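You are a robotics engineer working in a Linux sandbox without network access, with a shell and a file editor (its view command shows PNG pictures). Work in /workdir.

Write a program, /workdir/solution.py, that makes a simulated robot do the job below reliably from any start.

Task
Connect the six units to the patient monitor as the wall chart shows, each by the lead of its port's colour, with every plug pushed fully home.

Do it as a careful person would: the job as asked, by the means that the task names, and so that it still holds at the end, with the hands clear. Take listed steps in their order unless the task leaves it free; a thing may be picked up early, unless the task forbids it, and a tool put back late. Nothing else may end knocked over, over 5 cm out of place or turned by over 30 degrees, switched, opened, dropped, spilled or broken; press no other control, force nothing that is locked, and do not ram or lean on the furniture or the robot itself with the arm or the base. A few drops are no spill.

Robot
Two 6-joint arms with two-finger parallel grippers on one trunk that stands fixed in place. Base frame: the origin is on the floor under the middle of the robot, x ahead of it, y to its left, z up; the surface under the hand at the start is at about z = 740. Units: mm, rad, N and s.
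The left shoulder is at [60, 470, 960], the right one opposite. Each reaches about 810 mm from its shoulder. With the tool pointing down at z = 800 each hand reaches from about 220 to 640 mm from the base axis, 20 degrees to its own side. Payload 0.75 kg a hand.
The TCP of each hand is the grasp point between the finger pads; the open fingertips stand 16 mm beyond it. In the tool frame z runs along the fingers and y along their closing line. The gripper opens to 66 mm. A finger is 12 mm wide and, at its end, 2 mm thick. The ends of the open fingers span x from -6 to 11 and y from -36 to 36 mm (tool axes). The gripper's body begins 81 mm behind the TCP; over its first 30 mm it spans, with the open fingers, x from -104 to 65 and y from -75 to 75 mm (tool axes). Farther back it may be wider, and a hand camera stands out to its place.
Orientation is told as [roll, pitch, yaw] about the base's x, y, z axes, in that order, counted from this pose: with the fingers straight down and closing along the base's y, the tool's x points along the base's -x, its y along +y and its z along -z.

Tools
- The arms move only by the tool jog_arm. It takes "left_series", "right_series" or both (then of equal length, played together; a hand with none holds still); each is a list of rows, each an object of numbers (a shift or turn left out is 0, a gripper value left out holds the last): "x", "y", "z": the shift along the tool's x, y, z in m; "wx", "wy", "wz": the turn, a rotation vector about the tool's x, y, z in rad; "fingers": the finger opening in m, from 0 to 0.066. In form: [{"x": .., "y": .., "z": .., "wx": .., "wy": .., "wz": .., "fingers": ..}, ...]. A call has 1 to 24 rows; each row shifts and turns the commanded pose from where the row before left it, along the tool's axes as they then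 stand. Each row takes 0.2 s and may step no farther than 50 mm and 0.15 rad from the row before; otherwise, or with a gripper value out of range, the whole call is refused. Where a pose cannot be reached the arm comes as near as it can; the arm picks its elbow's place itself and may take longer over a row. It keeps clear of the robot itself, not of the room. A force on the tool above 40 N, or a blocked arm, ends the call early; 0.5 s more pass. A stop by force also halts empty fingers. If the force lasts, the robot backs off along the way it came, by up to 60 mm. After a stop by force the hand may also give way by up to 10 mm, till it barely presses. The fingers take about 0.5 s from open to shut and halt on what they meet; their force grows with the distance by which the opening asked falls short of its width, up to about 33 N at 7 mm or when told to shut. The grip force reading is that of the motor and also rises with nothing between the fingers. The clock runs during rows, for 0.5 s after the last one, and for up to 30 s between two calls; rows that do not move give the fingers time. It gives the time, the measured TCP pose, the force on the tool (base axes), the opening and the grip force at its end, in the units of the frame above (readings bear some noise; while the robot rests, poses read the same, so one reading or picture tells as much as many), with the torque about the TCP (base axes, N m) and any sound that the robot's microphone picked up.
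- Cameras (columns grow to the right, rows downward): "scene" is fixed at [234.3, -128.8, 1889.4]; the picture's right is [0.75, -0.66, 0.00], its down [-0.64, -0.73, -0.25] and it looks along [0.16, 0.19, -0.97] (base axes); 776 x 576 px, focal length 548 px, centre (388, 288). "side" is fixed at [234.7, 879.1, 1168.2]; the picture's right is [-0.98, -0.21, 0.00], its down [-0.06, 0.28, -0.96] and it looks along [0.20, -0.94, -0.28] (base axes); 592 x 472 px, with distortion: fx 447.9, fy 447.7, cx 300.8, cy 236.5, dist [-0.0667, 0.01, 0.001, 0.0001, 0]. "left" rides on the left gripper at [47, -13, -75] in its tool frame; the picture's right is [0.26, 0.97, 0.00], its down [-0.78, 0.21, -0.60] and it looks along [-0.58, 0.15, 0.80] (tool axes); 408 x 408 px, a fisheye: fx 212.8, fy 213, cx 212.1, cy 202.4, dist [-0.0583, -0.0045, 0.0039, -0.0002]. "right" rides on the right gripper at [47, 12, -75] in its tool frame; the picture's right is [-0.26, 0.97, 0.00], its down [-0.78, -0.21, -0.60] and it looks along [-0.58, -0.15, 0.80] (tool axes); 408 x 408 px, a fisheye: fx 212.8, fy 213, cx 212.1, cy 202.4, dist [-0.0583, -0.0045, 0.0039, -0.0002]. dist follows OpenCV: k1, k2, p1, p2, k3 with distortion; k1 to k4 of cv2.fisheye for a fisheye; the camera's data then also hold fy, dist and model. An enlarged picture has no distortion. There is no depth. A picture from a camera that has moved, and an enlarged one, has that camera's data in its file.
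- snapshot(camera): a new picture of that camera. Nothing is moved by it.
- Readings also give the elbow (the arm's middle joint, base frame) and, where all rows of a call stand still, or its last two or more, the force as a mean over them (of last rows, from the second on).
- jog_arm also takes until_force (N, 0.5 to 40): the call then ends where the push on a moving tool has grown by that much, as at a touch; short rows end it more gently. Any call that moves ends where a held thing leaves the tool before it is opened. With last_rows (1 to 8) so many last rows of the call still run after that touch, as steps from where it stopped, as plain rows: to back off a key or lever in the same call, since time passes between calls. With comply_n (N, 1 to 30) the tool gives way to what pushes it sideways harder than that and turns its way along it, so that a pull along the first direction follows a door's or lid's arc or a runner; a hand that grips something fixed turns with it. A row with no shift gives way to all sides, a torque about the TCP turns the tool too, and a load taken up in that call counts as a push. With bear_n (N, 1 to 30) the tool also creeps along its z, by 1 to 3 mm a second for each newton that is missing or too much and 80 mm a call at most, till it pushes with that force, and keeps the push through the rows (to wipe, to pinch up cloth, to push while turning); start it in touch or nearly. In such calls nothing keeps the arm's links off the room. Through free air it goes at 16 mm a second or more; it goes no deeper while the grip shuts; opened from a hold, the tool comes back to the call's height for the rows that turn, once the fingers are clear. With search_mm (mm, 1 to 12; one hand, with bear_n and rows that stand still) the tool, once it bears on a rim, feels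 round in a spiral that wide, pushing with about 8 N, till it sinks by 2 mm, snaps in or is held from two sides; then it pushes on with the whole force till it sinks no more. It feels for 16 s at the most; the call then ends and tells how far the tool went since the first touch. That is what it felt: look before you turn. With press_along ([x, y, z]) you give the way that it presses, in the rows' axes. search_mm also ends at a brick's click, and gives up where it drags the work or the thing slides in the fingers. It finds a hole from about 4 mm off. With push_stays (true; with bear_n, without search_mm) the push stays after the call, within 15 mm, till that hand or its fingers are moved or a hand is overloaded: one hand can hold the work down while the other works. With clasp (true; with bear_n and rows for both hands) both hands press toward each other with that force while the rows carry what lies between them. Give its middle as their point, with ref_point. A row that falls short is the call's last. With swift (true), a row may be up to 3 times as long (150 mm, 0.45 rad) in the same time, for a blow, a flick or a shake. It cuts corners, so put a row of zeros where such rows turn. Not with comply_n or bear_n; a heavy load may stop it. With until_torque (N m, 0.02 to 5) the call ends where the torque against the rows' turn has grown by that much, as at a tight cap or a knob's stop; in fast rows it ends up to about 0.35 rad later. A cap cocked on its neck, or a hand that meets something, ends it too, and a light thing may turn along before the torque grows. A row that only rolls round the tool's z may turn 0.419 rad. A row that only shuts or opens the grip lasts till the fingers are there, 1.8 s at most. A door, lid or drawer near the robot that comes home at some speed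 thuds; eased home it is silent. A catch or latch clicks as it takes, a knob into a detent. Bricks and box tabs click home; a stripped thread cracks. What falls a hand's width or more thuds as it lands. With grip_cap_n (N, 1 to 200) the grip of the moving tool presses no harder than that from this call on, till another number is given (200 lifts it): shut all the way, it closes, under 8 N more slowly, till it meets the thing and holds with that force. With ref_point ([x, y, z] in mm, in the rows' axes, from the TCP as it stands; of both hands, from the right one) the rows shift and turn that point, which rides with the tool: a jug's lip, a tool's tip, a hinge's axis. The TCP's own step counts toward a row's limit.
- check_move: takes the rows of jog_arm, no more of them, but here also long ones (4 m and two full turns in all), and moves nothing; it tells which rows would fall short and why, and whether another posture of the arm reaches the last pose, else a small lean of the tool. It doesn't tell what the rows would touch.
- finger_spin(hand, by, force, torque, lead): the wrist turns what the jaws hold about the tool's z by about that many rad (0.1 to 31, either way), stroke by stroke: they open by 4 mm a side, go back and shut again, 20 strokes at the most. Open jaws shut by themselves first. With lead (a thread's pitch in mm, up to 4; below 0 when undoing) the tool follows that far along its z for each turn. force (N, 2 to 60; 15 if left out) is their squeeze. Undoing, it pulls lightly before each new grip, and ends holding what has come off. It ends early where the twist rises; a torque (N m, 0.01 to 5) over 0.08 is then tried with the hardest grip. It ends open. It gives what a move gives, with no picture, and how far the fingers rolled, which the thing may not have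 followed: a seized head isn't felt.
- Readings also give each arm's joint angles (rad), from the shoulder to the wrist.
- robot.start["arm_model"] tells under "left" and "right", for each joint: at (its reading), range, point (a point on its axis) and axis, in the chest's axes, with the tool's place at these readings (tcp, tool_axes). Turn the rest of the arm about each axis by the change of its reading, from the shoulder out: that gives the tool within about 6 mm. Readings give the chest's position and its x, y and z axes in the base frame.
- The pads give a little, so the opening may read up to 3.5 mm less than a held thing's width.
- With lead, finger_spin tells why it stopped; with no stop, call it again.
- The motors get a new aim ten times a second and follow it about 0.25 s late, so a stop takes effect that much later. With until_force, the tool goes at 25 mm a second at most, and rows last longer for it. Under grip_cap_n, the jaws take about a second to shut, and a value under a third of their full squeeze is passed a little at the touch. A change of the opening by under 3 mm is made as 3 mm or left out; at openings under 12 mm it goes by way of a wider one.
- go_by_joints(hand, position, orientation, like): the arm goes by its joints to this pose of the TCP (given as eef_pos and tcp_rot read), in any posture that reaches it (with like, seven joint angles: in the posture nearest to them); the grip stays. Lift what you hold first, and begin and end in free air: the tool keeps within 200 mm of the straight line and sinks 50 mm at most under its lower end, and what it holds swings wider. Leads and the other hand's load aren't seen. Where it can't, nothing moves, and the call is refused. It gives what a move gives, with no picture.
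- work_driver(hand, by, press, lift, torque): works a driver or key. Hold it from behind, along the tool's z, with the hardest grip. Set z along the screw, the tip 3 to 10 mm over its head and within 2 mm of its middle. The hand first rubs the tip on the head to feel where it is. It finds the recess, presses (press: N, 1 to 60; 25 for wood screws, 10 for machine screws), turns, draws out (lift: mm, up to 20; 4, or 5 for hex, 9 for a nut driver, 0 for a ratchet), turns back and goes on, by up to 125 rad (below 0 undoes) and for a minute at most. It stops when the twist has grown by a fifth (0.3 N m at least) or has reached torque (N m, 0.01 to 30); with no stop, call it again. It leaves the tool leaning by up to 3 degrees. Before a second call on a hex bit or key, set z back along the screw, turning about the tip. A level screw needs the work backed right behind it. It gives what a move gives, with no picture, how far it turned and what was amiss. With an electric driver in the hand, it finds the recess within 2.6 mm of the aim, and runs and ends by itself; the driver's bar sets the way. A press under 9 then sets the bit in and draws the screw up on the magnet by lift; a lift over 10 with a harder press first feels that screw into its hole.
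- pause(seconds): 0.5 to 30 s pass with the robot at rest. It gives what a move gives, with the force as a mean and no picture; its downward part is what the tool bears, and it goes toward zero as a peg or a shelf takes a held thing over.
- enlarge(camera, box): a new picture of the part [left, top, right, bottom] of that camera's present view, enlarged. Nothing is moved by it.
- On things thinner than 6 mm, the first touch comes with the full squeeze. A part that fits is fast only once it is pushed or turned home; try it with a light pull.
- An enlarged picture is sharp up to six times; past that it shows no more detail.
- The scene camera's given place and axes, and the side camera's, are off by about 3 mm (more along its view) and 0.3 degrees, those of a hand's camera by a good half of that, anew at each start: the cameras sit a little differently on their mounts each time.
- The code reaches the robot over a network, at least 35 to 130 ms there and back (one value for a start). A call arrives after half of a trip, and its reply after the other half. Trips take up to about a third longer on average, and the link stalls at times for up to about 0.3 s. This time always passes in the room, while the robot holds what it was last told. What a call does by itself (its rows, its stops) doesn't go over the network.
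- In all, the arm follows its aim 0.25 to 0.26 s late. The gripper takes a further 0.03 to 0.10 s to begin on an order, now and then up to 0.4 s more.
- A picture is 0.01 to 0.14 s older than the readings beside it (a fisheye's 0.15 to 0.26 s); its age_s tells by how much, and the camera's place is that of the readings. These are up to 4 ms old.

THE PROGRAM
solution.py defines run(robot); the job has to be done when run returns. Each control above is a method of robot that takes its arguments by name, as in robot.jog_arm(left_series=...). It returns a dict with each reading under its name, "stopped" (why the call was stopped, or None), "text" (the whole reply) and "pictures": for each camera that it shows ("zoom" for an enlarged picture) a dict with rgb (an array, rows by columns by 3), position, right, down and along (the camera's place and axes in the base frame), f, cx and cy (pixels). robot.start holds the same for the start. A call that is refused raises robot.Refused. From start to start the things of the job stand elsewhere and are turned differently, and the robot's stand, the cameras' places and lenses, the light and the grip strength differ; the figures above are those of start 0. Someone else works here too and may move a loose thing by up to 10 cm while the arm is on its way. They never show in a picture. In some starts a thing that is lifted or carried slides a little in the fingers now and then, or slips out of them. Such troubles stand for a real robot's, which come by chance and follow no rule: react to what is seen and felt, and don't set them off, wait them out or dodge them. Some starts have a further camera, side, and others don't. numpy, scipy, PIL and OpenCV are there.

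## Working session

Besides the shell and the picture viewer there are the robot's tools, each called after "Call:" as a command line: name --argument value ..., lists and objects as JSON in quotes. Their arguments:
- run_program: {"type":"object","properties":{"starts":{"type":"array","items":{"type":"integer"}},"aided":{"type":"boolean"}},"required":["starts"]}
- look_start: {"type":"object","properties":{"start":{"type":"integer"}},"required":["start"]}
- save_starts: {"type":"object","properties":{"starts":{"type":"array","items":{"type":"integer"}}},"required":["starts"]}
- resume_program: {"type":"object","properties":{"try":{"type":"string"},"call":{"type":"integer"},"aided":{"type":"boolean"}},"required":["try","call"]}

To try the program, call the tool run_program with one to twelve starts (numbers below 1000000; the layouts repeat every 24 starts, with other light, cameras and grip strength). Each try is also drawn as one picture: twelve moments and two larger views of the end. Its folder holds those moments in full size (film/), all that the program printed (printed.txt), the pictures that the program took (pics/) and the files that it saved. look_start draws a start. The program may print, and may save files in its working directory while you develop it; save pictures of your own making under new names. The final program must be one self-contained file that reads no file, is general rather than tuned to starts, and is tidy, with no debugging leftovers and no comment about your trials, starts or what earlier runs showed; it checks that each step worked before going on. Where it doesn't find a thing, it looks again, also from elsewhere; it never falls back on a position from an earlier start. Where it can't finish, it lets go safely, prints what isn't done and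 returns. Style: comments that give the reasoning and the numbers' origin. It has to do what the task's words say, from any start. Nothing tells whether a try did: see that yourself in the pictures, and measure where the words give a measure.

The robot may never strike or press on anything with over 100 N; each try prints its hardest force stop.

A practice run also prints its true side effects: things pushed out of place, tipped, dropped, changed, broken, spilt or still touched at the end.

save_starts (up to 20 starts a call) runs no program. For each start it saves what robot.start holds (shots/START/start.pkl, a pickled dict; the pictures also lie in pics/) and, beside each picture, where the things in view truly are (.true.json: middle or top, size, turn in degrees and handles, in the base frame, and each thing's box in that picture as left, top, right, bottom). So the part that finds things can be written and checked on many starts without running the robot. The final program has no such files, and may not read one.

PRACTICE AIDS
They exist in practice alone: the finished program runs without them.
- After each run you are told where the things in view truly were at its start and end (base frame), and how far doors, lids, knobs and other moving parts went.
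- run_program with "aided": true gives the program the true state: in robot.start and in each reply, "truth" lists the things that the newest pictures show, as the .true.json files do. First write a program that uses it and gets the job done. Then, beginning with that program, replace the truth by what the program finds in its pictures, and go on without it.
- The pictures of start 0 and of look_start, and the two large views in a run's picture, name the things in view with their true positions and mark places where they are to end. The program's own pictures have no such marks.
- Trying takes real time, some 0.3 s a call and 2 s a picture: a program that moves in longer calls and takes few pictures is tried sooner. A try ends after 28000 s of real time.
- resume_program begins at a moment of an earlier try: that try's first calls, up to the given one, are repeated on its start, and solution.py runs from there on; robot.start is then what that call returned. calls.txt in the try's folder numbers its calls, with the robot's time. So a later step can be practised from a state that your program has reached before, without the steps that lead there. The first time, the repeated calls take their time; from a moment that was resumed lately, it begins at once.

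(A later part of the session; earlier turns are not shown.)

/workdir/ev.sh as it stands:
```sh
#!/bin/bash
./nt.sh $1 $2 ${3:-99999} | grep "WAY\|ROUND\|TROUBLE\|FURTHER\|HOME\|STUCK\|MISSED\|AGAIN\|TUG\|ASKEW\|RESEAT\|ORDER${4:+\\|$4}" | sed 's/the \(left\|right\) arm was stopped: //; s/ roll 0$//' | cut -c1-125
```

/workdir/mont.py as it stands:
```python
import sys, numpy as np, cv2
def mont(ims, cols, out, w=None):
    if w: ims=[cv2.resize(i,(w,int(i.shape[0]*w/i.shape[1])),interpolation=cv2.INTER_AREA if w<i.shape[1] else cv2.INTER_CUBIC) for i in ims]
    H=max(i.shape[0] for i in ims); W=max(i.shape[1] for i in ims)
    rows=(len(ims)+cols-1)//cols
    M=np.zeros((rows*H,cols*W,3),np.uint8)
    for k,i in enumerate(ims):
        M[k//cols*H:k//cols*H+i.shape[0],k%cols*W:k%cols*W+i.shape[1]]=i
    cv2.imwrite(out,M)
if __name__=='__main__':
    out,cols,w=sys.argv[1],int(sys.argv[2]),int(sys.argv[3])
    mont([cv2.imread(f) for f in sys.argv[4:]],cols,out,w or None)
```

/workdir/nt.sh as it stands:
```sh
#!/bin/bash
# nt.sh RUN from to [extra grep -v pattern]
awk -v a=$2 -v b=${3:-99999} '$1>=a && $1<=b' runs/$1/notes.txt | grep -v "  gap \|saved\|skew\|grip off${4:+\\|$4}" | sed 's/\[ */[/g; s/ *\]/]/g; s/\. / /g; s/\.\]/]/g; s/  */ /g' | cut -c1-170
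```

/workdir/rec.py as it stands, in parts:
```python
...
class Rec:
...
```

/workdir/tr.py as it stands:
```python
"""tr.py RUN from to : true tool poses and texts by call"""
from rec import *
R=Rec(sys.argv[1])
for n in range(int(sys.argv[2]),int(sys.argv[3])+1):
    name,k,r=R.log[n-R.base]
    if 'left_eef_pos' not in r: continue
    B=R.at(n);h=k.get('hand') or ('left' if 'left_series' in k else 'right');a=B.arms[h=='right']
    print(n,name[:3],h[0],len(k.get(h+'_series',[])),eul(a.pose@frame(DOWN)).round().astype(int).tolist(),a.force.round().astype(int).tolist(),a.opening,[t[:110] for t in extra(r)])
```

```bash
cd /workdir && sed -n 98,116p runs/054_start294/calls.txt | cut -c1-200; ./nt.sh 054_start294 540 600 | head -70; cat pv.py
```

```text
98 189.1 s enlarge
99 194.0 s jog_arm
100 196.7 s jog_arm
101 196.8 s enlarge
102 199.9 s jog_arm
103 199.9 s enlarge
104 200.8 s go_by_joints
105 201.6 s go_by_joints
106 202.9 s jog_arm
107 203.7 s go_by_joints
108 204.5 s go_by_joints
109 205.2 s go_by_joints
110 206.0 s go_by_joints
111 206.8 s go_by_joints
112 207.7 s go_by_joints
113 208.5 s go_by_joints
114 209.2 s go_by_joints
115 210.8 s jog_arm
116 212.7 s jog_arm
540 push 2 12 [12.2 -0.4 -1.4 -0.5 -0 0.3] [-27 -5 13] 1.00 17.0
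540 HOME black black [12.2 -0.4 -1.4] roll 0
545 port green 96 1.00 [-0.25 0.71 0.92 0.01 0.05 0.06]
548 fit green 91 0.78 [378, -361, 746, -4, -12, -108]
548 fit green 89 0.77 [451, -381, 745, 0, 3, -130]
549 fit green 117 0.81 [451, -381, 745, -9, 6, -127]
549 fit green 80 0.96 [377, -361, 748, -3, -2, -103]
549 fit green 13 0.00 [501, -345, 748, -3, 0, 13]
552 fit green 89 0.75 [451, -381, 746, -1, 5, -128]
552 fit green 4 0.00 [499, -350, 744, -2, 0, 28]
555 fit green 87 0.74 [451, -381, 746, -2, 2, -130]
555 fit green 2 0.00 [491, -345, 765, -4, 1, 22]
558 ROUND green monitor [451 -381 745 -9 6 -127] right [45 1 0 6] [396 133 -107] 
562 standoff 108 0.81 [-2.1 -2.6 2.8 9 -4 -2.6] [451 -379 748 -0 2 -129]
562 ROUND green monitor [451 -379 748 -0 2 -129] right [45 1 0 6] [396 134 -109] 
564 standoff 73 0.78 [1 -0.1 -0 0 1.6 0.1] [450 -380 748 -0 3 -129]
564 beside 0.08
566 near 59 0.71 [-0.5 0.2 0.5 0.1 0.2 0.1] [450.5 -379.3 748.8 -0.3 3.9 -129]
569 shut 17.0 of 18.0 6.5
578 port black 12 0.21 [-0.73 30.41 -0.38 -0 -0 1.03]
578 port black 12 0.21 [-0.66 30.37 -0.37 0 -0 1.73]
578 port black 27 0.28 [-49.1 24.98 0 -0.01 -0.01 166.34]
578 port black 28 0.30 [-48.13 22.36 -0 -0.01 -0.02 151.85]
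580 port black 32 0.53 [-0.83 96.04 0.03 0.02 0.01 -6.5]
580 port black 33 0.55 [-0.71 96.55 0.02 0.01 0 -7.11]
580 port black 21 0.40 [25.72 132.47 0.32 0.01 0 30.22]
580 port black 20 0.40 [26.23 132.66 0.32 0 0 23.29]
580 port black 18 0.30 [-3.52 97.39 0.08 -0 0 -33.08]
580 port black 20 0.33 [-3.62 97.9 0.13 -0.01 0 -31.24]
580 port black 18 0.30 [34.33 112.21 0.4 0.01 0 58.68]
580 port black 28 0.51 [33.8 113.6 0.24 0 0 20.69]
580 port black 9 0.15 [27.66 132.63 -0.09 0 -0.01 -63.67]
580 port black 23 0.25 [31.59 128.02 0.15 0.01 -0.01 -89.42]
580 port black 5 0.08 [-55.4 71.41 0.29 -0 -0.01 171.07]
580 port black 6 0.10 [-55.65 70.86 0.24 0 -0 167.04]
582 port black 8 0.14 [-28.82 108.68 -0.17 0 0 -0.84]
582 port black 8 0.16 [-27.4 108.6 -0.2 -0 -0 -8.29]
582 port black 15 0.25 [-32.75 18.17 0.29 -0 0 35.81]
582 port black 15 0.25 [-32.74 18.15 0.31 -0 0 36.17]
582 port black 8 0.31 [-23.17 108.14 0.33 -0 -0 -33.18]
582 port black 7 0.23 [-24.5 108.97 0.23 -0 -0 -24.71]
582 port black 13 0.23 [-72.18 142.36 0.05 -0 0 59.61]
582 port black 24 0.39 [-73.08 146.5 -0.08 -0.01 0.01 82.07]
582 port black 5 0.12 [-24.23 77.36 0.16 -0 0 -60.74]
582 port black 2 0.05 [-26.13 81.11 -0.02 -0 -0 -54.99]
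582 port black 29 0.40 [4.8 8.84 -0.8 -0.01 -0 -6.09]
582 port black 30 0.41 [4.94 8.85 -0.8 -0.01 -0 -7.18]
584 port black 19 0.30 [-132.84 -5.21 0.17 -0 0 -0.37]
584 port black 18 0.29 [-133.06 -5.13 0.19 -0 0 -2.13]
584 port black 28 0.38 [-129.59 -9.06 -0.23 -0.01 -0.01 30]
584 port black 30 0.42 [-132.23 -9.92 -0.09 -0.01 -0.01 17.48]
584 port black 8 0.24 [41.43 128.67 0.2 -0.01 0 -29.74]
584 port black 17 0.40 [41.6 128.35 0.23 -0 0.01 -15.41]
584 port black 16 0.24 [-127.62 -18.42 0.04 -0.02 0.01 71.57]
584 port black 26 0.45 [-131.6 -17.2 -0.3 -0.01 -0 82.35]
584 port black 8 0.08 [-124.82 -15.74 0.13 0 -0 -64.37]
584 port black 53 0.55 [-130.75 -17.01 -0.69 -0.01 0.03 -97.03]
584 port black 0 0.00 [68.4 20.84 0 0 0 -69.28]
584 port black 0 0.00 [68.4 20.84 0 0 0 -69.28]
584 TROUBLE the black port of the black unit was not found
587 port orange 57 0.86 [3.27 38.87 0.11 -0 0 -16.03]
590 port yellow 73 0.99 [0.47 0.11 0.19 -0.01 -0 -0.19]
592 port monitor 185 1.00 [0.14 0.28 -0.37 0.03 -0.07 -0.1]
"""pv.py cols width RUN:[calls] ...: the pictures taken at (or last before) these calls"""
from rec import *
ims=[]
for a in sys.argv[3:]:
    run,cs=a.split(':');R=Rec(run);have=[i+R.base for i,(n,k,r) in enumerate(R.log) if n in('snapshot','enlarge') and k['camera'] in SHOULDER]
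    for c in eval(cs):
        for n in ([h for h in have if c[0]<=h<=c[1]] if isinstance(c,tuple) else [max(h for h in have if h<=c)]):
            ims.append(draw(R.view(n),None,'%s %d'%(run[4:],n),int(sys.argv[2])))
mont(ims,int(sys.argv[1]),'v/a.png')
```

View /workdir/runs/054_start294/film.png

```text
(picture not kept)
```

```bash
cd /workdir && export OMP_NUM_THREADS=1; python3 pv.py 4 400 "054_start294:[73,89,93,96,101,103,547,551]"; python3 tr.py 054_start294 102 116; grep -n "TROUBLE" runs/054_start294/notes.txt | head -2 | cut -c1-500
```

```text
102 jog r 7 [431, -399, 762, -29, 2, -119] [-11, -1, 16] 23.3 []
104 go_ r 0 [430, -399, 763, -28, 2, -120] [11, -2, 13] 21.5 []
105 go_ r 0 [430, -399, 764, -28, 2, -120] [0, 0, 2] 21.5 []
106 jog r 4 [419, -394, 786, -29, 1, -119] [8, 0, -6] 21.1 []
107 go_ r 0 [418, -393, 782, -29, 2, -119] [2, 0, 3] 21.1 []
108 go_ r 0 [418, -393, 776, -29, 2, -119] [1, 2, 4] 21.1 []
109 go_ r 0 [418, -393, 775, -29, 2, -119] [-2, -1, 10] 20.4 []
110 go_ r 0 [419, -393, 774, -29, 2, -119] [-9, -1, 23] 18.5 []
111 go_ r 0 [420, -393, 773, -29, 2, -119] [-12, -2, 36] 17.4 []
112 go_ r 0 [420, -394, 774, -29, 2, -119] [0, 0, -2] 18.1 ['stopped (right hand): the force on the tool passed its limit at 44 N (the readings are from after the stop); t']
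113 go_ r 0 [420, -394, 774, -29, 2, -119] [-1, 0, 1] 16.6 []
114 go_ r 0 [420, -394, 774, -29, 2, -119] [-2, 0, 1] 16.6 []
115 jog r 4 [420, -393, 776, -29, 2, -119] [-1, 0, 4] 27.4 []
116 jog r 7 [429, -401, 821, -29, 2, -120] [1, 0, -5] 27.8 []
74:112 TROUBLE the right arm was stopped: stopped (right hand): the force on the tool passed its limit at 44 N (the readings are from after the stop); the commanded pose is now the measured one
240:356 TROUBLE the left arm was stopped: stopped (left hand): the force on the tool passed its limit at 40 N (the readings are from after the stop); the commanded pose is now the measured one
```

View /workdir/v/a.png

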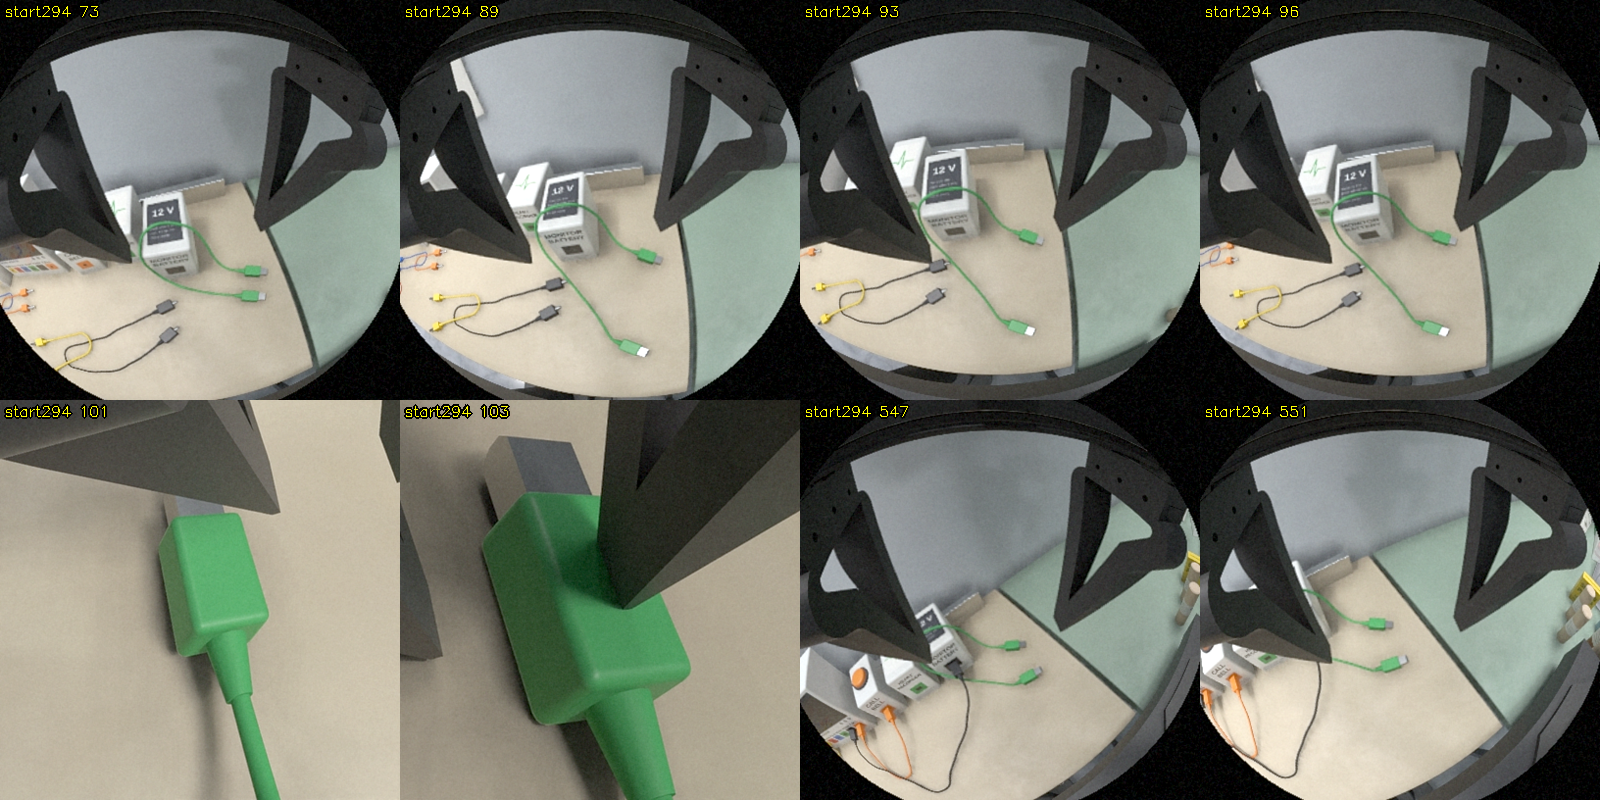

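```bash
cd /workdir && cat src/m3_arm.py
```

```text
from m2_vision import *

# ---------------------------------------------------------------- driving an arm
# The joints are springs with friction. Fitted to command minus reading over many postures: the sag for each
# N m of weight, and the play that friction adds either way (a fixed part, and one for each N m), all in rad.
SAG = np.array([0, 2.2, 2., 12, 5, 0]) / 1e3
PLAY = np.array([2., 3.5, 4.5, 3, 3.5, 3.7]) / 1e3
PLAY_PER_TORQUE = np.array([0, 1.25, 1.2, 0, 0, 0]) / 1e3


class Trouble(Exception):
    """A step did not work; the job goes on by another way."""


class Arm:
    """One arm. q and pose are true values: the readings plus the joints' zero errors (offsets)."""
    gains = np.ones(3)  # of its camera's red, green and blue
    snapped = False     # whether a plug was heard to snap in since the last push began

    def __init__(self, robot, hand):
        self.robot, self.hand, self.side = robot, hand, np.sign(SHOULDER[hand][1])
        self.offsets = np.zeros(6)
        self.read(robot.start)
        self.given_mount = self.mount = inv(self.pose) @ camera_pose(robot.start['pictures'][hand])
        self.lens = robot.start['pictures'][hand]
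        self.aim = self.readings.copy()  # the command, as joint readings
        self.slack = np.zeros(6)         # where each joint stands within its play
        self.held = None                 # the pose of a held plug in the tool frame

    @property
    def q(self):
        return self.readings + self.offsets

    @property
    def pose(self):
        return forward(self.hand, self.q)

    def read(self, reply):
        """The pose reading is finer than the joint readings, which only settle the wrist's posture."""
        h = self.hand
        pose = frame(Rotation.from_euler('xyz', reply[h + '_tcp_rot']).as_matrix() @ DOWN, reply[h + '_eef_pos'])
        q = np.array(reply[h + '_joint angles'])[[0, 1, 3, 4, 5, 6]] * SENSE[h]
        scale = np.array([1, 1, 1, 300, 300, 300])
        J = jacobian(h, q) * scale[:, None]
        self.readings = q + np.linalg.solve(J.T @ J + 900 * np.eye(6), J.T @ (scale * offset(forward(h, q), pose)))
        self.opening = reply[h + '_grip_width']
        self.force = np.array(reply.get(h + '_mean force', reply[h + '_ft_force']), float)
        self.reply = reply

    def give(self, q):
        torque = weight_torque(self.hand, q)
        return -SAG * torque, .9 * (PLAY + PLAY_PER_TORQUE * np.abs(torque))

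    def send(self, aims, rest=1, fingers=None, **options):
        """Runs through joint commands as rows, then rests. Fingers close on the way, but open only at its end."""
        aims = list(aims) + [aims[-1] if len(aims) else self.aim] * rest
        while aims:
            # A call that ends with a straight wrist lets its two roll joints wander, so none is cut there.
            count = len(aims) if len(aims) <= 24 else max(range(16, 25), key=lambda n: min(abs(aims[n - 1][4]), .3))
            rows = []
            for aim in aims[:count]:
                step = offset(forward(self.hand, self.aim), forward(self.hand, aim)) / [1e3, 1e3, 1e3, 1, 1, 1]
                rows.append(dict(zip(('x', 'y', 'z', 'wx', 'wy', 'wz'), step.round(7).tolist())))
                play = self.give(aim)[1]
                self.slack, self.aim = np.clip(self.slack + aim - self.aim, -play, play), aim
            if fingers is not None:
                for row in rows[0 if fingers < self.opening else max(0, len(aims) - rest):]:
                    row['fingers'] = fingers / 1e3
            aims = aims[count:]
            self.move(self.robot.jog_arm, not aims, **{self.hand + '_series': rows}, **options)

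    def steps(self, aims, stride):
        """The joint path through aims, cut into rows of at most stride mm and 0.13 rad."""
        path = [self.aim]
        for aim in aims:
            start = path[-1]
            for n in itertools.count(int(np.abs(aim - start).max() / .2) + 1):
                qs = np.linspace(start, aim, n + 1)
                R, tcp = links(self.hand, qs)[2:]
                if norm(np.diff(tcp, axis=0)).max() < stride and norm(np.diff(R, axis=0)).max() < .1:
                    break
            path += list(qs[1:])
        return path[1:]

    def swing(self, route, stride=44, **options):
        """Goes through free air by straight stretches in joint space."""
        aims, last = [], self.q
        for q in route:
            sag, play = self.give(q)
            aims.append(q - self.offsets + sag + play * np.clip((q - last) / .02, -1, 1))
            last = q
        self.send(self.steps(aims, stride), **options)

    def follow(self, q, poses):
        """Postures along straight lines from the posture q through the poses; None where the arm cannot follow."""
        path = [q]
        for T in poses:
            start = forward(self.hand, path[-1])
            d = offset(start, T)
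            n = int(max(norm(d[:3]) / 15, norm(d[3:]) / .08)) + 1
            for i in range(n):
                path.append(nearest(self.hand, nudge(start, d * (i + 1) / n), path[-1]))
                if path[-1] is None or not self.within(path[-1], .03):
                    return None
        return path[1:]

    def aims_to(self, T):
        """Commands that go straight to T. They keep the present lead over the arm, and take up the play of each
        joint that has to turn back, so that the tool does not drift sideways while that joint sticks."""
        aims, last, slack, path = [], self.q, self.slack, self.follow(self.q, [T])
        if path is None:
            raise Trouble(f'the {self.hand} arm cannot follow a line')
        lead = self.aim - self.q - self.give(self.q)[0] - slack
        for q in path:
            sag, play = self.give(q)
            slack = slack + (play * np.sign(q - last) - slack) * ramp(np.abs(q - last), .0008, .002)
            aims.append(q + lead + sag + slack)
            last = q
        return aims

    def glide(self, T, stride=16, **options):
        self.send(self.steps(self.aims_to(T), stride), **options)

    def creep(self, T):
        """A short move to T. Rows scatter by a millimetre or two; an absolute command hardly does."""
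        self.command(self.aims_to(T)[-1])

    def grip(self, opening, force=200):
        self.send([], rest=4, fingers=opening, grip_cap_n=force)

    def command(self, aim):
        """Sets the joints' command outright, after which it is known exactly."""
        T, play = forward(self.hand, aim), self.give(aim)[1]
        angles = Rotation.from_matrix(T[:3, :3] @ DOWN).as_euler('xyz')
        self.slack, self.aim = np.clip(self.slack + aim - self.aim, -play, play), aim
        self.move(self.robot.go_by_joints, hand=self.hand, position=T[:3, 3].tolist(), orientation=angles.tolist(),
                  like=np.insert(aim * SENSE[self.hand], 2, 0).tolist())

    def relax(self):
        """Takes the command back to where the arm is, so that it stops pushing and will not spring forward."""
        self.command(self.readings + self.give(self.q)[0])
        self.slack = np.zeros(6)

    def move(self, control, last=True, **arguments):
        """Where the wrist passes straight, the robot may turn its two roll joints otherwise than planned. That does no
        harm so long as their command is known again at the end of the last call."""
        try:
            self.read(control(**arguments))
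        except self.robot.Refused as refusal:
            raise Trouble(f'a move of the {self.hand} arm was refused: {refusal}') from None
        self.snapped |= 'heard: snap' in self.reply['text']
        short = any('out of reach' in key for key in self.reply)
        options = [self.readings + wrap(q - self.readings) for q in postures(self.hand, forward(self.hand, self.aim))]
        self.aim = min([self.aim] + options, key=lambda q: norm(q - self.readings))
        if self.reply['stopped'] or short or last and np.abs(self.aim - self.readings).max() > .6:
            self.aim = self.readings.copy()
            raise Trouble(f'the {self.hand} arm was stopped: {self.reply["stopped"] or "out of reach"}')

    def within(self, q, margin=.1):
        """The shoulder's range limits the reach at table height, so it is used almost to its end."""
        readings, margins = q - self.offsets, margin * np.array([1, .4, 1, 1, 1, 1])
        return ((readings > LOW + margins) & (readings < HIGH - margins)).all(-1)

    def postures(self, T):
        options = (wrap(q - self.offsets) + self.offsets for q in postures(self.hand, T))
        return [q for q in options if self.within(q)]

    def view(self, point=None, radius=40):
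        """The whole fisheye picture, or an enlarged one of radius mm round a point."""
        if point is None:
            return View(self.robot.snapshot(camera=self.hand)['pictures'][self.hand], self)
        # The enlargement is a flat picture that takes in all of the box, so the box is found from its corners.
        lens = View(self.lens, self)
        middle = apply(inv(lens.pose), point)
        reach = radius * norm(middle) / middle[2]
        corners = middle + reach * np.array([[-1, -1, 0], [-1, 1, 0], [1, -1, 0], [1, 1, 0]])
        corners = lens.project(apply(lens.pose, corners))
        width = int(lens.size.min())
        half = int(np.clip(np.abs(corners - corners.mean(0)).mean(), width / 12, width / 4))
        u, v = np.clip(corners.mean(0), half + width / 9, width * 8 / 9 - half).astype(int).tolist()
        reply = self.robot.enlarge(camera=self.hand, box=[u - half, v - half, u + half, v + half])
        return View(reply['pictures']['zoom'], self)


class Push:
    """A straight push: takes a frame of the tool (its nose) along the x axis of the frame line."""
    SOFTNESS = np.array([14., 3, 4, 14, 6, 14]) / 1e3  # rad that each joint gives to a N m
    WAIST_LEAD = .095                                  # at 0.12 rad the robot takes the arm for blocked

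    def __init__(self, arm, nose, line):
        self.arm, self.nose, self.line = arm, nose, line
        self.lead, arm.snapped = arm.aim - arm.q, False

    @property
    def point(self):
        return (self.arm.pose @ self.nose)[:3, 3]

    @property
    def tip(self):
        return apply(inv(self.line), self.point)

    def pose(self, depth):
        return along(self.line, depth) @ inv(self.nose)

    def posture(self, depth):
        q = nearest(self.arm.hand, self.pose(depth), self.arm.q)
        if q is None:
            raise Trouble(f'the {self.arm.hand} arm cannot reach so far')
        return q

    def line_up(self, gaps):
        """In even steps forward the joints' friction stays the same, and the lead that it takes can be learnt."""
        self.arm.glide(self.pose(-gaps[0]))
        self.arm.creep(self.pose(-gaps[1]))
        self.lead = self.arm.aim - self.arm.q
        for gap in gaps[2:]:
            self.arm.command(self.posture(-gap) + self.lead)
            self.lead += .5 * (self.arm.aim - self.arm.q - self.lead)
            note('   gap', gap, self.tip.round(1))  # DEV

    def step(self, length, force, slant=0., down=0.):
        """Goes on by length, pressing with force, slant times as much to the left and down N; gives the way made.

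        The waist is twenty times softer than the arm is along its reach, so a command straight ahead would press
        away from the shoulder. Each joint is therefore led by what it gives under the force. What the waist may
        not take of it is made up along the reach.
        """
        depth, point = self.tip[0], self.point
        points, axes, _, _ = links(self.arm.hand, self.arm.q)
        give = self.SOFTNESS[:, None] * np.cross(axes, point - points) * force / 1e3
        outward = (point - points[0]) * [1, 1, 0]
        straight = give @ level(self.line)[:3, :3] @ [1, slant, 0]
        reaching = give @ outward / (outward @ self.line[:3, 0])
        share = self.WAIST_LEAD / max(abs(straight[0]), self.WAIST_LEAD)
        lead = self.lead + share * straight + (1 - share) * reaching - give[:, 2] * down / force
        self.arm.command(self.posture(depth + length) + lead)
        note('   push', length, force, eul(inv(self.line) @ self.arm.pose @ self.nose).round(1), (self.arm.force @ self.line[:3, :3]).round(), '%.2f' % share, self.arm.opening, *extra(self.arm.reply))  # DEV
        return self.tip[0] - depth

    def strongest(self, slant):
        """The most force that the waist can take if the push may slant by so much."""
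        ahead, aside, _ = np.abs((self.point - SHOULDER[self.arm.hand]) @ level(self.line)[:3, :3])
        return 1e3 * self.WAIST_LEAD / self.SOFTNESS[0] / max(1, aside - slant * ahead)

    def withdraw(self, length):
        self.arm.relax()
        self.arm.glide(self.pose(self.tip[0] - length))
```

```bash
cd /workdir && sed -n 252,328p src/m6_ways.py; cat exp/e11.py exp/common.py; cat build.py
```

```text
        With a round tip, the hand may lean towards its shoulder, and so reach 100 mm farther across."""
        held = for_port(colour, held)
        reach, eye = BODY[0] + TIP[colour], apply(inv(held), arm.mount[:3, 3])
        rise = PLATE[1] / 2 + 5 + BODY[2] + (eye[2] + BODY[2]) * (BODY[0] + reach + GAP) / max(40, -eye[0] - BODY[0])
        for roll in np.radians((0, 15, 30, 45) if colour in ROUND else [0]):
            port = rolled(self.port(colour, name), -arm.side * roll)
            yield (held, along(port, -reach - GAP, -6 * np.sign(eye[1]), min(rise, 95)),
                   [along(port, -reach - GAP), along(port, -BODY[0])])

    def landing(self, colour, held, spot):
        """For carry_path: the poses that set a plug down on a spot, with plug and fingertips just off the table.
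        A keyed plug that is held by its broad faces is leant over, as it falls flat from 36 degrees on; to either
        side by turns, since its cable's twist may be against it."""
        lean = .8 * (-1) ** self.rounds[colour] * (colour not in ROUND)
        carried = squared(held, .4) if abs(off_pads(held)) < 1 else rolled(squared(held, 0), lean)
        tool = spot @ inv(carried)
        lowest = min(underside(tool @ held), apply(tool, fingertips(RELEASE_OPENING))[:, 2].min())
        spot = raised(spot, self.table + 1.5 - lowest)
        return carried, raised(spot, LIFT), [spot]

    def ways_in(self, colour, plug, name, arms, leans=2):
        """(cost, way) for the ways that take a plug to a port in one go."""
        for way, held in self.grasps(plug, plugging_grips(colour, plug, name), arms):
            for lean, approach in zip(range(leans), self.approaches(way.arm, held, colour, name)):
                path = self.carry_path(way.arm, colour, way.q, *approach)
                if path:
                    # Short ways are best, a square grip, and a well bent wrist at both ends, where it must be exact.
                    # A hand that leans far back pushes straighter, but its camera may get under a hump in the cable.
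                    yield (np.abs(np.diff([way.q] + path, axis=0)).sum() + 15 * max(0, .45 - abs(way.q[4]))
                           + 25 * max(0, .45 - abs(path[-1][4])) + 2 * (way.q[4] < 0) + 3 * lean
                           + (.5 if colour in self.humped else -.05) * way.grip.tilt
                           + 5 * acrosses(colour, plug, True).index(way.grip.across)), way
                    break

    def spots(self, colour, plug, name):
        """Places on the open table for a plug, bare and near ones first; with each, where the plug would come to rest
        if it were let go, or None if it would spring round.

        A lead is a springy U. It turns its plug by 0.3 degrees for each mm that the plug is moved aside, or back along
        the U, until it trails behind it. It takes back nearly all of any other turn, and a quarter of the way.
        """
        floor, port, heading = self.floor(), self.port(colour, name)[:3, 3], self.heading(colour, plug)
        x, y, _ = np.clip(apply(inv(floor), plug[:3, 3]), [-230, -480, 0], [-40, 480, 0])
        spots = [floor @ upright([x + dx, y + dy, 0], heading + yaw)
                 for dx, dy, yaw in lattice(np.r_[-150:121:30], np.r_[-570:571:30], np.radians(np.r_[-180:180:20]))
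                 if -231 < x + dx < -39 and abs(y + dy) < 481 and abs(wrap(heading + yaw)) < 2]
        for seat in self.seats(colour):  # the lead is known to span its two ports, and to reach to where it is
            span = max(190, norm(seat[:3, 3] - port), norm((seat - plug)[:3, 3]) + 5)
            spots = [T for T in spots if norm((T - seat)[:3, 3]) < span]
        moves = np.array([(T - plug)[:3, 3] * [1, 1, 0] for T in spots])
        ahead, aside, _ = (moves @ level(plug)[:3, :3]).T
        natural = .005 * (aside + np.minimum(ahead, 0) * np.sign(heading) * (not self.seats(colour)))
        trailing = np.arctan2(aside * np.sign(natural), ahead) % (2 * np.pi) + .01
        natural = trailing * np.tanh(natural / trailing)
        strains = wrap(np.array([yaw_of(T) for T in spots]) - yaw_of(floor)) - heading - natural
        zones = np.array([apply(T, lattice(np.r_[-25:27 + TIP[colour]:3], np.r_[-21:22:3], [-3])) for T in spots])
        vacated = (np.abs(apply(inv(along(level(plug), -15)), zones)) < [35, 14, 99]).all(-1)
        costs = (2500 * (self.survey.clutter(zones, colour) * ~vacated).mean(1) + .6 * norm(moves) + 70 * np.abs(strains)
                 + .3 * norm(plug[:3, 3] + moves - port) + [4 * self.overhang(colour, T) for T in spots])
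        kept = 1 - np.minimum(.25, 55 / (norm(moves) + 1))
        costs += 300 * self.under_cables(plug[:3, 3] + [moves, kept[:, None] * moves], 25).sum(0)
        for arc, back in itertools.product(self.arcs(), (0, 40)):  # springing back, it would slip under that lead
            costs += 100 * ramp(np.array([depth_in(arc, along(T, -back)) for T in spots]), -25, 15)
        for twin in self.loose[colour]:
            beside = (twin - plug)[:3, 3] * [1, 1, 0]
            if norm(beside) > 15:  # neither onto the other plug, nor across its strand
                costs += 10 * np.maximum(0, 42 - norm(moves - beside))
                costs += 2 * np.maximum(0, moves @ unit(beside)) * (norm(beside) < 90)
        rests = [upright(plug[:3, 3] + share * move, yaw_of(plug) + share * angle + .15 * strain)
                 if abs(strain) < .45 else None for share, move, angle, strain in zip(kept, moves, natural, strains)]
        return [(spots[i], rests[i]) for i in np.argsort(costs)]

    def holds(self, plug, grips, arms):
        """(way, the plug in the tool frame, the posture with the plug just lifted) for each arm's best grips."""
        grasps = [grasp for arm in arms for grasp in itertools.islice(self.grasps(plug, grips, [arm]), 8)]
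        return [(way, held, nearest(way.arm.hand, raised(forward(way.arm.hand, way.q), LIFT - STANDOFF), way.q))
                for way, held in sorted(grasps, key=lambda grasp: grips.index(grasp[0].grip))]
def main(robot):
    fresh=robot.start['time']<1
    B=Job(robot) if fresh else again(robot)
    B.proud=getattr(B,'proud',set());B.colours=getattr(B,'sequence',None) or B.colours
    try:
        if fresh: B.prepare()
        if B.survey is None: B.insist(B.find_leads);B.todo=True
        if getattr(B,'todo',0):
            B.undrape()
            B.insist(B.unlink)
            B.back_up_devices();B.on_top and B.insist(B.find_leads);note("covering",B.covering);B.attempt(B.find_humps);B.sort_leads();B.todo=False
        B.connect_all()
        for y in (300,0,-300)[::int(B.busy.side)]: B.overlook(y)
        B.finish()
    except Abort: pass
    finally: print('home',len(B.home),B.proud)
def prepare(robot):
    B=Job(robot)
    for a in B.arms: a.command(PARK)
    for a in B.arms:
        B.calibrate(a);B.park(a)
    for a in B.arms:
        B.use(a);B.find_units(a)
    save(B);return B
def say(A,P,col,tag):
    note(tag,eul(inv(P)@along(A.pose@A.held,14+TIP[col])).round(1),'F',(P[:3,:3].T@A.force).round(0),A.opening,*extra(A.reply))
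def raw(A,rows,**k):
    A.read(ROBOT.jog_arm(**{A.hand+'_series':rows},**k));A.aim=A.readings.copy()
def watch(P,start=0,cam='side'):
    c=pickle.load(open('/workdir/shots/%d/start.pkl'%start,'rb'))['pictures'][cam]
    X=apply(inv(camera_pose(c)),apply(P,[-10,0,0]));u,v=X[:2]/X[2]*c['f']+[c['cx'],c['cy']]
    ROBOT.enlarge(camera=cam,box=[int(u-49),int(v-39),int(u+49),int(v+39)])
def upto(B,col,name):
    plugs=sorted(B.locate(col),key=lambda T:T[0,3])
    for plug in plugs[::-1 if name=='monitor' else 1]:
        way=B.way_in(col,plug,name)
        if way: break
    A=way[0];B.pick(col,plug,*way);B.inspect(A,col);B.carry(A,col,*B.approach(A,A.held,col,name));B.inspect(A,col);B.sight_port(A,col,name);save(B);return A
def again(robot):
    """the saved state that belongs to the moment this run resumes at"""
    import glob
    best=None
    for f in sorted(glob.glob('/workdir/runs/*/state_*.key')):
        k=pickle.load(open(f,'rb'))
        d=abs(k[0]-robot.start['time'])+np.abs(np.array(k[1])-robot.start['left_eef_pos']-np.array(robot.start['right_eef_pos'])).sum()
        if best is None or d<=best[0]: best=d,f
    f=best[1];print('restored',f[14:],'%.1f'%best[0]);return restore(f.split('/')[-2],int(f.split('_')[-1][:-4]))
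"""python3 build.py            -> final solution.py
   python3 build.py EXP        -> src + exp/log.py + exp/EXP.py (EXP defines main(robot))"""
import sys,re,glob
files=sorted(glob.glob('src/m*.py'))
if len(sys.argv)>1: files+=['exp/log.py']+['exp/%s.py'%e for e in sys.argv[1:]]
out=''
for f in files:
    s=open(f).read()
    s=re.sub(r'^from (\w+) import \*\n+','',s,flags=re.M)
    if len(sys.argv)==1: s=re.sub(r'^.*# DEV\n','',s,flags=re.M)
    out+=s.rstrip('\n')+'\n\n\n'
open('solution.py','w').write(out.rstrip('\n')+'\n')
compile(out,'solution.py','exec')
print(len(out.split('\n')),'lines')
```

```bash
cd /workdir && export OMP_NUM_THREADS=1; awk '$1>=343 && $1<=372' runs/054_start294/notes.txt | cut -c1-160; python3 tr.py 054_start294 345 360 | cut -c1-120
cat > t93.py <<'E'
import glob,re,collections,numpy as np
L=collections.defaultdict(list)
for f in sorted(glob.glob('runs/05[34]*/notes.txt')+glob.glob('runs/04[0-7]*/notes.txt')):
    for l in open(f):
        m=re.match(r'\s*(\d+)\s+gap (\d+) \[\s*(\S+)',l)
        if m: L[int(m[2])].append((-float(m[3])-int(m[2]),f[5:-10],m[1]))
for g in sorted(L):
    a=np.array([x[0] for x in L[g]]);print(g,len(a),np.percentile(a,[1,50,90,99,100]).round(1),[x[1:] for x in sorted(L[g])[-3:]])
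E
python3 t93.py; grep -h "force on the tool passed" runs/05[34]*/notes.txt | wc -l; grep "force on the tool passed" runs/05[34]*/notes.txt | cut -c1-30
```

```text
343   fit yellow 106 0.98 [312, 80, 738, -4, -3, 105]
343   fit yellow 82 0.99 [229, 47, 747, 1, 1, 129]
343 ROUND yellow yellow [229.  47. 747.   1.   1. 129.] left [ 0.  0. 20.  6.] [326. 133.  89.] pivot
346 standoff 115 1.00 [ 0.2 -0.1 -0.1 -1.   1.8  0.8] [229.  47. 747.  -0.   3. 130.]
346 beside 0.18
348 near 142 1.00 [-0.4 -0.3  0.8  0.5 -0.6 -0. ] [229.1  47.3 747.5  -0.    2.3 130.3]
350 shut 17.0 of 20.6 6.5
356 TROUBLE the left arm was stopped: stopped (left hand): the force on the tool passed its limit at 40 N (the readings are from after the stop); the commanded 
365 port orange 66 1.00 [-2.74 -0.77 -0.35  0.01 -0.01  0.74]
367 port monitor 144 1.00 [-0.12  0.06  0.34 -0.03 -0.1   0.21]
367 saved
369 port yellow 96 1.00 [-0.47  0.3   0.43  0.01 -0.04  0.25]
372   fit yellow 142 0.95 [332, 129, 744, -1, 1, 94]
372   fit yellow 70 0.90 [310, 118, 741, -2, 1, 128]
372 WAY yellow yellow [332. 129. 744.  -1.   1.  94.] left [25  0  0  1]  
345 jog l 12 [229, 54, 815, 21, 1, 129] [1, -1, 3] 27.8 []
347 jog l 5 [232, 57, 772, 20, 3, 130] [1, -1, 3] 27.8 []
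349 go_ l 0 [230, 55, 760, 20, 2, 130] [-5, 10, 7] 27.8 []
350 jog l 4 [229, 51, 763, 20, 3, 130] [-3, 6, 6] 17.0 []
351 jog l 4 [229, 52, 777, 20, 2, 130] [2, -2, -6] 17.0 []
352 jog l 15 [332, 136, 783, 20, 0, 89] [-6, 6, 2] 17.0 []
353 jog l 4 [337, 138, 772, 20, 1, 90] [-1, 4, 20] 17.0 []
354 jog l 4 [332, 136, 766, 20, 1, 89] [1, 0, 13] 18.1 []
355 jog l 9 [328, 128, 772, -1, -25, 89] [-9, 7, 24] 18.5 []
356 go_ l 0 [328, 127, 773, 0, -25, 88] [-1, 1, 4] 17.8 ['stopped (left hand): the force on the tool passed its limit at
357 go_ l 0 [328, 127, 773, 0, -25, 88] [3, -6, 1] 17.8 []
358 jog l 4 [328, 127, 773, 0, -25, 88] [4, -8, 0] 17.0 []
359 jog l 11 [332, 134, 776, 20, -1, 88] [5, -5, -5] 17.0 []
360 jog l 4 [334, 131, 768, 20, 1, 89] [1, -1, 8] 17.0 []
0 23 [-2.   5.1  9.5 12.4 12.6] [('047_start191', '392'), ('047_start209', '504'), ('047_start201', '1179')]
2 1848 [-0.8  0.3  1.3  2.5  6.8] [('053_start246', '185'), ('047_start198', '384'), ('054_start270', '211')]
5 24 [-1.5  2.3  7.  10.5 11.4] [('047_start209', '503'), ('047_start201', '1178'), ('054_start294', '111')]
6 1129 [-0.8  0.   0.6  1.3  8.9] [('046_start159', '535'), ('047_start198', '383'), ('047_start198', '400')]
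10 1153 [-1.   0.1  0.7  1.6 11.9] [('047_start215', '206'), ('054_start294', '110'), ('047_start198', '399')]
14 1129 [-1.6  0.   0.8  1.8  8.3] [('041_start79', '579'), ('046_start159', '533'), ('047_start198', '398')]
15 24 [-1.6  0.7  2.5  4.7  4.7] [('054_start294', '109'), ('047_start215', '205'), ('054_start294', '844')]
19 24 [-2.2  0.7  3.5  5.9  5.9] [('047_start214', '1012'), ('047_start222', '473'), ('054_start294', '843')]
19
runs/053_start249/notes.txt:10
runs/053_start249/notes.txt:10
runs/053_start249/notes.txt:10
runs/053_start249/notes.txt:10
runs/053_start249/notes.txt:10
runs/053_start249/notes.txt:10
runs/053_start249/notes.txt:10
runs/053_start249/notes.txt:11
runs/053_start254/notes.txt:41
runs/053_start255/notes.txt:15
runs/053_start255/notes.txt:15
runs/053_start255/notes.txt:16
runs/053_start255/notes.txt:16
runs/053_start255/notes.txt:17
runs/053_start255/notes.txt:17
runs/053_start255/notes.txt:18
runs/054_start294/notes.txt:11
runs/054_start294/notes.txt:35
runs/054_start294/notes.txt:77
```

```bash
cd /workdir && cat > t93.py <<'E'
import glob,re,collections,numpy as np
for f in sorted(glob.glob('runs/05[34]*/notes.txt')+glob.glob('runs/04[0-7]*/notes.txt')):
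    seq=[]
    for l in open(f):
        m=re.match(r'\s*(\d+)\s+gap (\d+) \[\s*(\S+)',l)
        if m: seq.append((int(m[2]),round(-float(m[3])-int(m[2]),1)))
        elif seq:
            if max(x[1] for x in seq)>5: print(f[5:-10],seq,l.strip()[:70])
            seq=[]
E
python3 t93.py
```

```text
047_start191 [(19, -1.2), (15, 0.8), (10, 0.9), (5, 4.1), (0, 8.8)] 302 STEPWISE [-1.8 -0.4 -8.9  0.5  0.6 -0.5]
047_start191 [(19, 2.0), (15, 0.8), (10, -0.2), (5, 4.5), (0, 9.3)] 328 STEPWISE [-3.6  0.3 -8.6  0.1 -0.  -0.4]
047_start191 [(19, -2.2), (15, -1.4), (10, 0.0), (5, 4.5), (0, 9.5)] 392 STEPWISE [-3.1 -0.9 -9.   0.4  0.2 -0.4]
047_start198 [(14, -4.7), (10, 0.9), (6, 4.8), (2, 6.3)] 384 skew 0.0 most 36
047_start198 [(14, 8.3), (10, 11.9), (6, 8.9), (2, 5.6)] 401 skew 0.0 most 36
047_start201 [(19, 0.7), (15, -0.6), (10, 3.2), (5, 7.6), (0, 12.6)] 1179 STEPWISE [-12.7   2.4  -5.1  -0.5  -1.3   0.8]
047_start201 [(19, 0.6), (15, 0.0), (10, 0.9), (5, 4.5), (0, 9.1)] 1227 STEPWISE [-9.2  2.4 -3.6 -0.5 -1.   0.4]
047_start209 [(19, 0.3), (15, 0.0), (10, 2.3), (5, 7.3), (0, 11.6)] 504 STEPWISE [-7.2  8.6 -7.4 -1.4 -0.6  0.3]
047_start214 [(19, 3.7), (15, 1.4), (10, 3.8), (5, 6.2), (0, 8.6)] 1016 STEPWISE [-11.3   0.5  -0.9   0.3  -1.1  -1.1]
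047_start214 [(19, 3.0), (15, 1.5), (10, -1.0), (5, 2.2), (0, 5.1)] 1502 STEPWISE [-4.1 -0.3 -4.   0.3 -0.4 -0. ]
047_start215 [(19, 0.1), (15, 4.6), (10, 5.8), (5, -1.0), (0, 4.0)] 208 STEPWISE [-1.3  1.6 -3.6  0.1 -0.1 -0.1]
047_start222 [(2, 5.3)] 200    push 8 3 [-1.2  1.9 -1.4 -0.5  0.4  0.8] [-11.  -4.   3.] 1.00 
047_start222 [(19, 5.9), (15, 2.0), (10, -2.4), (5, 0.5), (0, 5.4)] 477 STEPWISE [ 2.1 -4.1 -3.7  0.6  0.2  0.1]
053_start233 [(19, 1.1), (15, 0.5), (10, -0.1), (5, 2.2), (0, 5.8)] 1252 STEPWISE None [-2.1  4.8 -2.7 -0.3  0.  -0.1]
053_start246 [(2, 5.7)] 186    push 8 3 [-0.6  1.  -1.1 -0.1 -0.   0.5] [-10.  -3.   4.] 1.00 
053_start249 [(19, -1.5), (15, -0.6), (10, 0.2), (5, 2.4), (0, 7.0)] 691 STEPWISE None [-5.3 -0.7 -4.5 -0.3 -0.2  0.4]
053_start249 [(19, -0.8), (15, -0.5), (10, 0.2), (5, 2.1), (0, 6.6)] 701 STEPWISE 19.0 [-4.9 -1.  -4.4  0.1 -0.3 -0. ]
054_start270 [(2, 6.8)] 212    push 8 3 [-2.3  0.4 -1.9 -0.2  0.2  0.6] [-10.  -4.   4.] 1.00 
054_start294 [(19, 0.2), (15, 2.6), (10, 6.8), (5, 11.4)] 112 TROUBLE the right arm was stopped: stopped (right hand): the force
054_start294 [(19, 5.9), (15, 4.7), (10, 5.7), (5, 4.8), (0, 3.9)] 847 STEPWISE None [-4.2 -0.9 -2.6  0.4 -0.6 -0.9]
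```

```bash
cd /workdir && ./ev.sh 054_start297 1 | cut -c1-140; grep "out of reach" runs/054_start297/notes.txt | cut -c1-400 | head -3
```

```text
90 ROUND orange aloft [420 -16 746 -1 0 -64] right [0 0 12 6] [432 -288 -78]
228 ORDER ('orange', 'blue', 'yellow', 'red', 'black', 'green')
235 WAY orange monitor [404 -67 743 90 5 75] right [45 0 -90 1] 
264 HOME orange monitor [32.5 -0.2 -1.4]
272 WAY orange orange [444 -271 748 -6 -2 -91] right [25 0 0 1] 
274 WAY orange orange [444 -272 751 -32 -3 -90] right [25 0 32 1] 
284 TROUBLE the fingers shut on 21 mm, not on the orange plug alone
295 WAY orange orange [445 -267 751 -34 -0 -94] right [25 0 34 1] 
304 TROUBLE the fingers shut on 21 mm, not on the orange plug alone
322 TUG orange [445 -267 751 -34 -0 -94] [447 -219 747 0 0 -60] right [20 0 0 2] [412 -144 747 0 0 -60]
343 WAY orange orange [438 -205 759 -18 -7 -79] right [25 0 0 1] 
378 HOME orange orange [36.1 0.4 -2.4]
389 ROUND blue monitor [360 244 747 2 -1 97] left [20 0 0 6] [424 73 37] 
414 WAY blue monitor [453 102 747 1 0 29] right [45 0 0 1] 
439 HOME blue monitor [10.5 0.4 0.2]
448 WAY blue blue [327 192 743 -1 5 77] left [25 0 0 1] 
474 HOME blue blue [20.5 -1.4 -1.2]
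485 WAY yellow monitor [326 18 737 -5 2 105] right [45 0 0 1] 
517 HOME yellow monitor [32 0.8 -0.1]
530 ROUND yellow yellow [279 8 745 2 -2 104] left [0 0 0 6] [300 73 64] pivot
568 HOME yellow yellow [32.1 -0.1 -2]
581 ROUND red monitor [257 216 747 0 1 106] left [0 0 12 6] [287 222 86] pivot
597 RESEAT
620 HOME red monitor [10.4 0 -0.3]
636 ROUND red red [212 203 746 -2 -1 103] left [0 0 28 6] [278 186 83] pivot
637 TROUBLE out of reach
653 ROUND red red [212 204 747 -2 1 104] left [0 0 28 6] [278 186 84] pivot
654 TROUBLE out of reach
669 TUG red [212 204 747 -2 1 104] [250 149 747 0 0 160] left [20 0 0 2] [344 188 747 0 0 160]
700 WAY red red [338 237 746 1 -1 61] left [45 0 0 1] 
725 HOME red red [10.9 1.4 -1]
735 ROUND black monitor [481 -281 748 -2 -0 -85] right [0 0 0 6] [481 -281 -65] pivot
749 TROUBLE the black plug is not seen in the fingers
774 WAY black monitor [479 -277 755 5 3 -82] right [45 0 0 1] 
797 HOME black monitor [11.2 -0.2 -0.2]
810 WAY black black [430 -207 751 5 -1 -52] right [35 0 0 1] 
826 TUG black [430 -207 751 5 -1 -52] [393 -158 747 0 0 -50] right [20 0 0 2] [373 -59 747 0 0 -50]
857 WAY black black [418 -139 748 -3 -2 -50] right [35 0 0 1] 
880 HOME black black [11 1.4 -1.3]
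888 WAY green monitor [417 -439 748 1 -2 -82] right [45 0 0 1] 
913 HOME green monitor [14.1 0.2 0.2]
924 WAY green green [374 -381 748 1 1 -85] right [25 0 0 1] 
951 HOME green green [15.8 -0 -0.9]
974 AGAIN ora/ora stuck
637 TROUBLE the left arm was stopped: out of reach
654 TROUBLE the left arm was stopped: out of reach
```

```bash
cd /workdir && export OMP_NUM_THREADS=1; ./nt.sh 054_start297 272 305 "fit|port"; cat > t94.py <<'E'
from rec import *
import glob
for f in sorted(glob.glob('runs/05[34]*/notes.txt')+glob.glob('runs/04[2-7]*/notes.txt')):
    cs=[int(l.split()[0]) for l in open(f) if 'stopped: out of reach' in l]
    if not cs: continue
    R=Rec(f[5:-10])
    for c in cs:
        n,k,r=R.log[c-R.base]
        key=[x for x in r if 'out of reach' in x]
        h='left' if 'left_series' in k or k.get('hand')=='left' else 'right'
        print(f[5:-10],c,n,h,np.round(r[h+'_eef_pos']),np.degrees(r[h+'_tcp_rot']).round(),[(x,r[x]) for x in key])
E
python3 t94.py | cut -c1-420
```

```text
272 fit orange 127 0.97 [444, -271, 748, -6, -2, -91]
272 WAY orange orange [444 -271 748 -6 -2 -91] right [25 0 0 1] 
274 standoff 133 0.94 [0.9 -1.2 3.6 -25.9 -1.5 1.3] [444 -272 751 -32 -3 -90]
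274 WAY orange orange [444 -272 751 -32 -3 -90] right [25 0 32 1] 
276 standoff 138 1.00 [-0.6 -0.4 0.7 1.7 2.6 0.9] [444 -271 752 -30 -0 -90]
276 beside 0.07
278 near 134 1.00 [0.4 -0.1 -0.3 -0.1 -0.3 -0] [443.3 -271.4 752.3 -29.7 -0.2 -90.2]
281 shut 21.4 of 21.2 1
284 shut 21.4 of 21.2 5.0
284 TROUBLE the fingers shut on 21 mm, not on the orange plug alone
290 port monitor 154 1.00 [-0.52 0.21 0.28 0.07 -0.18 -0.07]
292 port orange 96 1.00 [-0.17 0.31 0.27 -0 -0.04 0.06]
295 fit orange 131 1.00 [445, -267, 751, -34, 0, -94]
295 WAY orange orange [445 -267 751 -34 -0 -94] right [25 0 34 1] 
297 standoff 139 1.00 [0.4 -1 1.7 1.4 0.2 0.1] [445 -267 753 -32 0 -94]
297 beside 0.06
299 near 135 1.00 [0.6 -0.2 -0.1 0.2 -0.4 -0.1] [444.4 -267.9 752.8 -31.9 0.1 -94.2]
301 shut 21.6 of 21.2 1
304 shut 21.4 of 21.2 5.0
304 TROUBLE the fingers shut on 21 mm, not on the orange plug alone
042_start118 365 jog_arm left [439.  42. 821.] [  6. -45. -56.] []
043_start129 748 jog_arm left [216. 202. 824.] [ 25. -26.  91.] [('left hand out of reach, approached as far as the arm can', "row 19 (row 19: the arm would meet the robot's body; short by 3.0 mm and 0.035 rad)")]
043_start133 830 jog_arm left [ 527.  155. 1105.] [ 38. -68. -74.] [('left hand out of reach, approached as far as the arm can', "row 17 (row 17: the arm can't take that pose from this posture; short by 7.0 mm and 0.017 rad)")]
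047_start191 718 jog_arm left [456.  55. 825.] [  1. -44. -31.] []
047_start198 299 jog_arm left [412.  99. 884.] [ -0. -45. -29.] []
047_start209 1206 jog_arm right [ 358. -319.  795.] [-32. -19.  87.] []
047_start214 539 jog_arm left [440.  48. 829.] [  3. -45. -52.] []
047_start214 540 go_by_joints left [440.  46. 831.] [  3. -45. -53.] []
047_start222 1163 jog_arm left [ 388. -192.  857.] [  39.  -57. -108.] [('left hand out of reach, approached as far as the arm can', "row 16 (row 16: the arm can't take that pose from this posture; short by 2.0 mm and 0.087 rad)")]
053_start249 576 jog_arm left [218. 205. 820.] [ 25.   2. 100.] [('left hand out of reach, approached as far as the arm can', "row 15 (row 15: the arm would meet the robot's body; short by 6.0 mm and 0.035 rad)")]
053_start273 575 jog_arm left [218. 207. 818.] [ 25.   1. 102.] [('left hand out of reach, approached as far as the arm can', "row 14 (row 14: the arm would meet the robot's body; short by 4.0 mm and 0.035 rad)")]
054_start249 626 jog_arm left [218. 205. 819.] [ 25.   3. 102.] [('left hand out of reach, approached as far as the arm can', "row 17 (row 17: the arm would meet the robot's body; short by 5.0 mm and 0.052 rad)")]
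054_start297 637 jog_arm left [218. 205. 820.] [ 26.   1. 102.] [('left hand out of reach, approached as far as the arm can', "row 17 (row 17: the arm would meet the robot's body; short by 5.0 mm and 0.052 rad)")]
054_start297 654 jog_arm left [218. 207. 820.] [ 26.   3. 102.] [('left hand out of reach, approached as far as the arm can', "row 21 (row 21: the arm would meet the robot's body; short by 6.0 mm and 0.052 rad)")]
```

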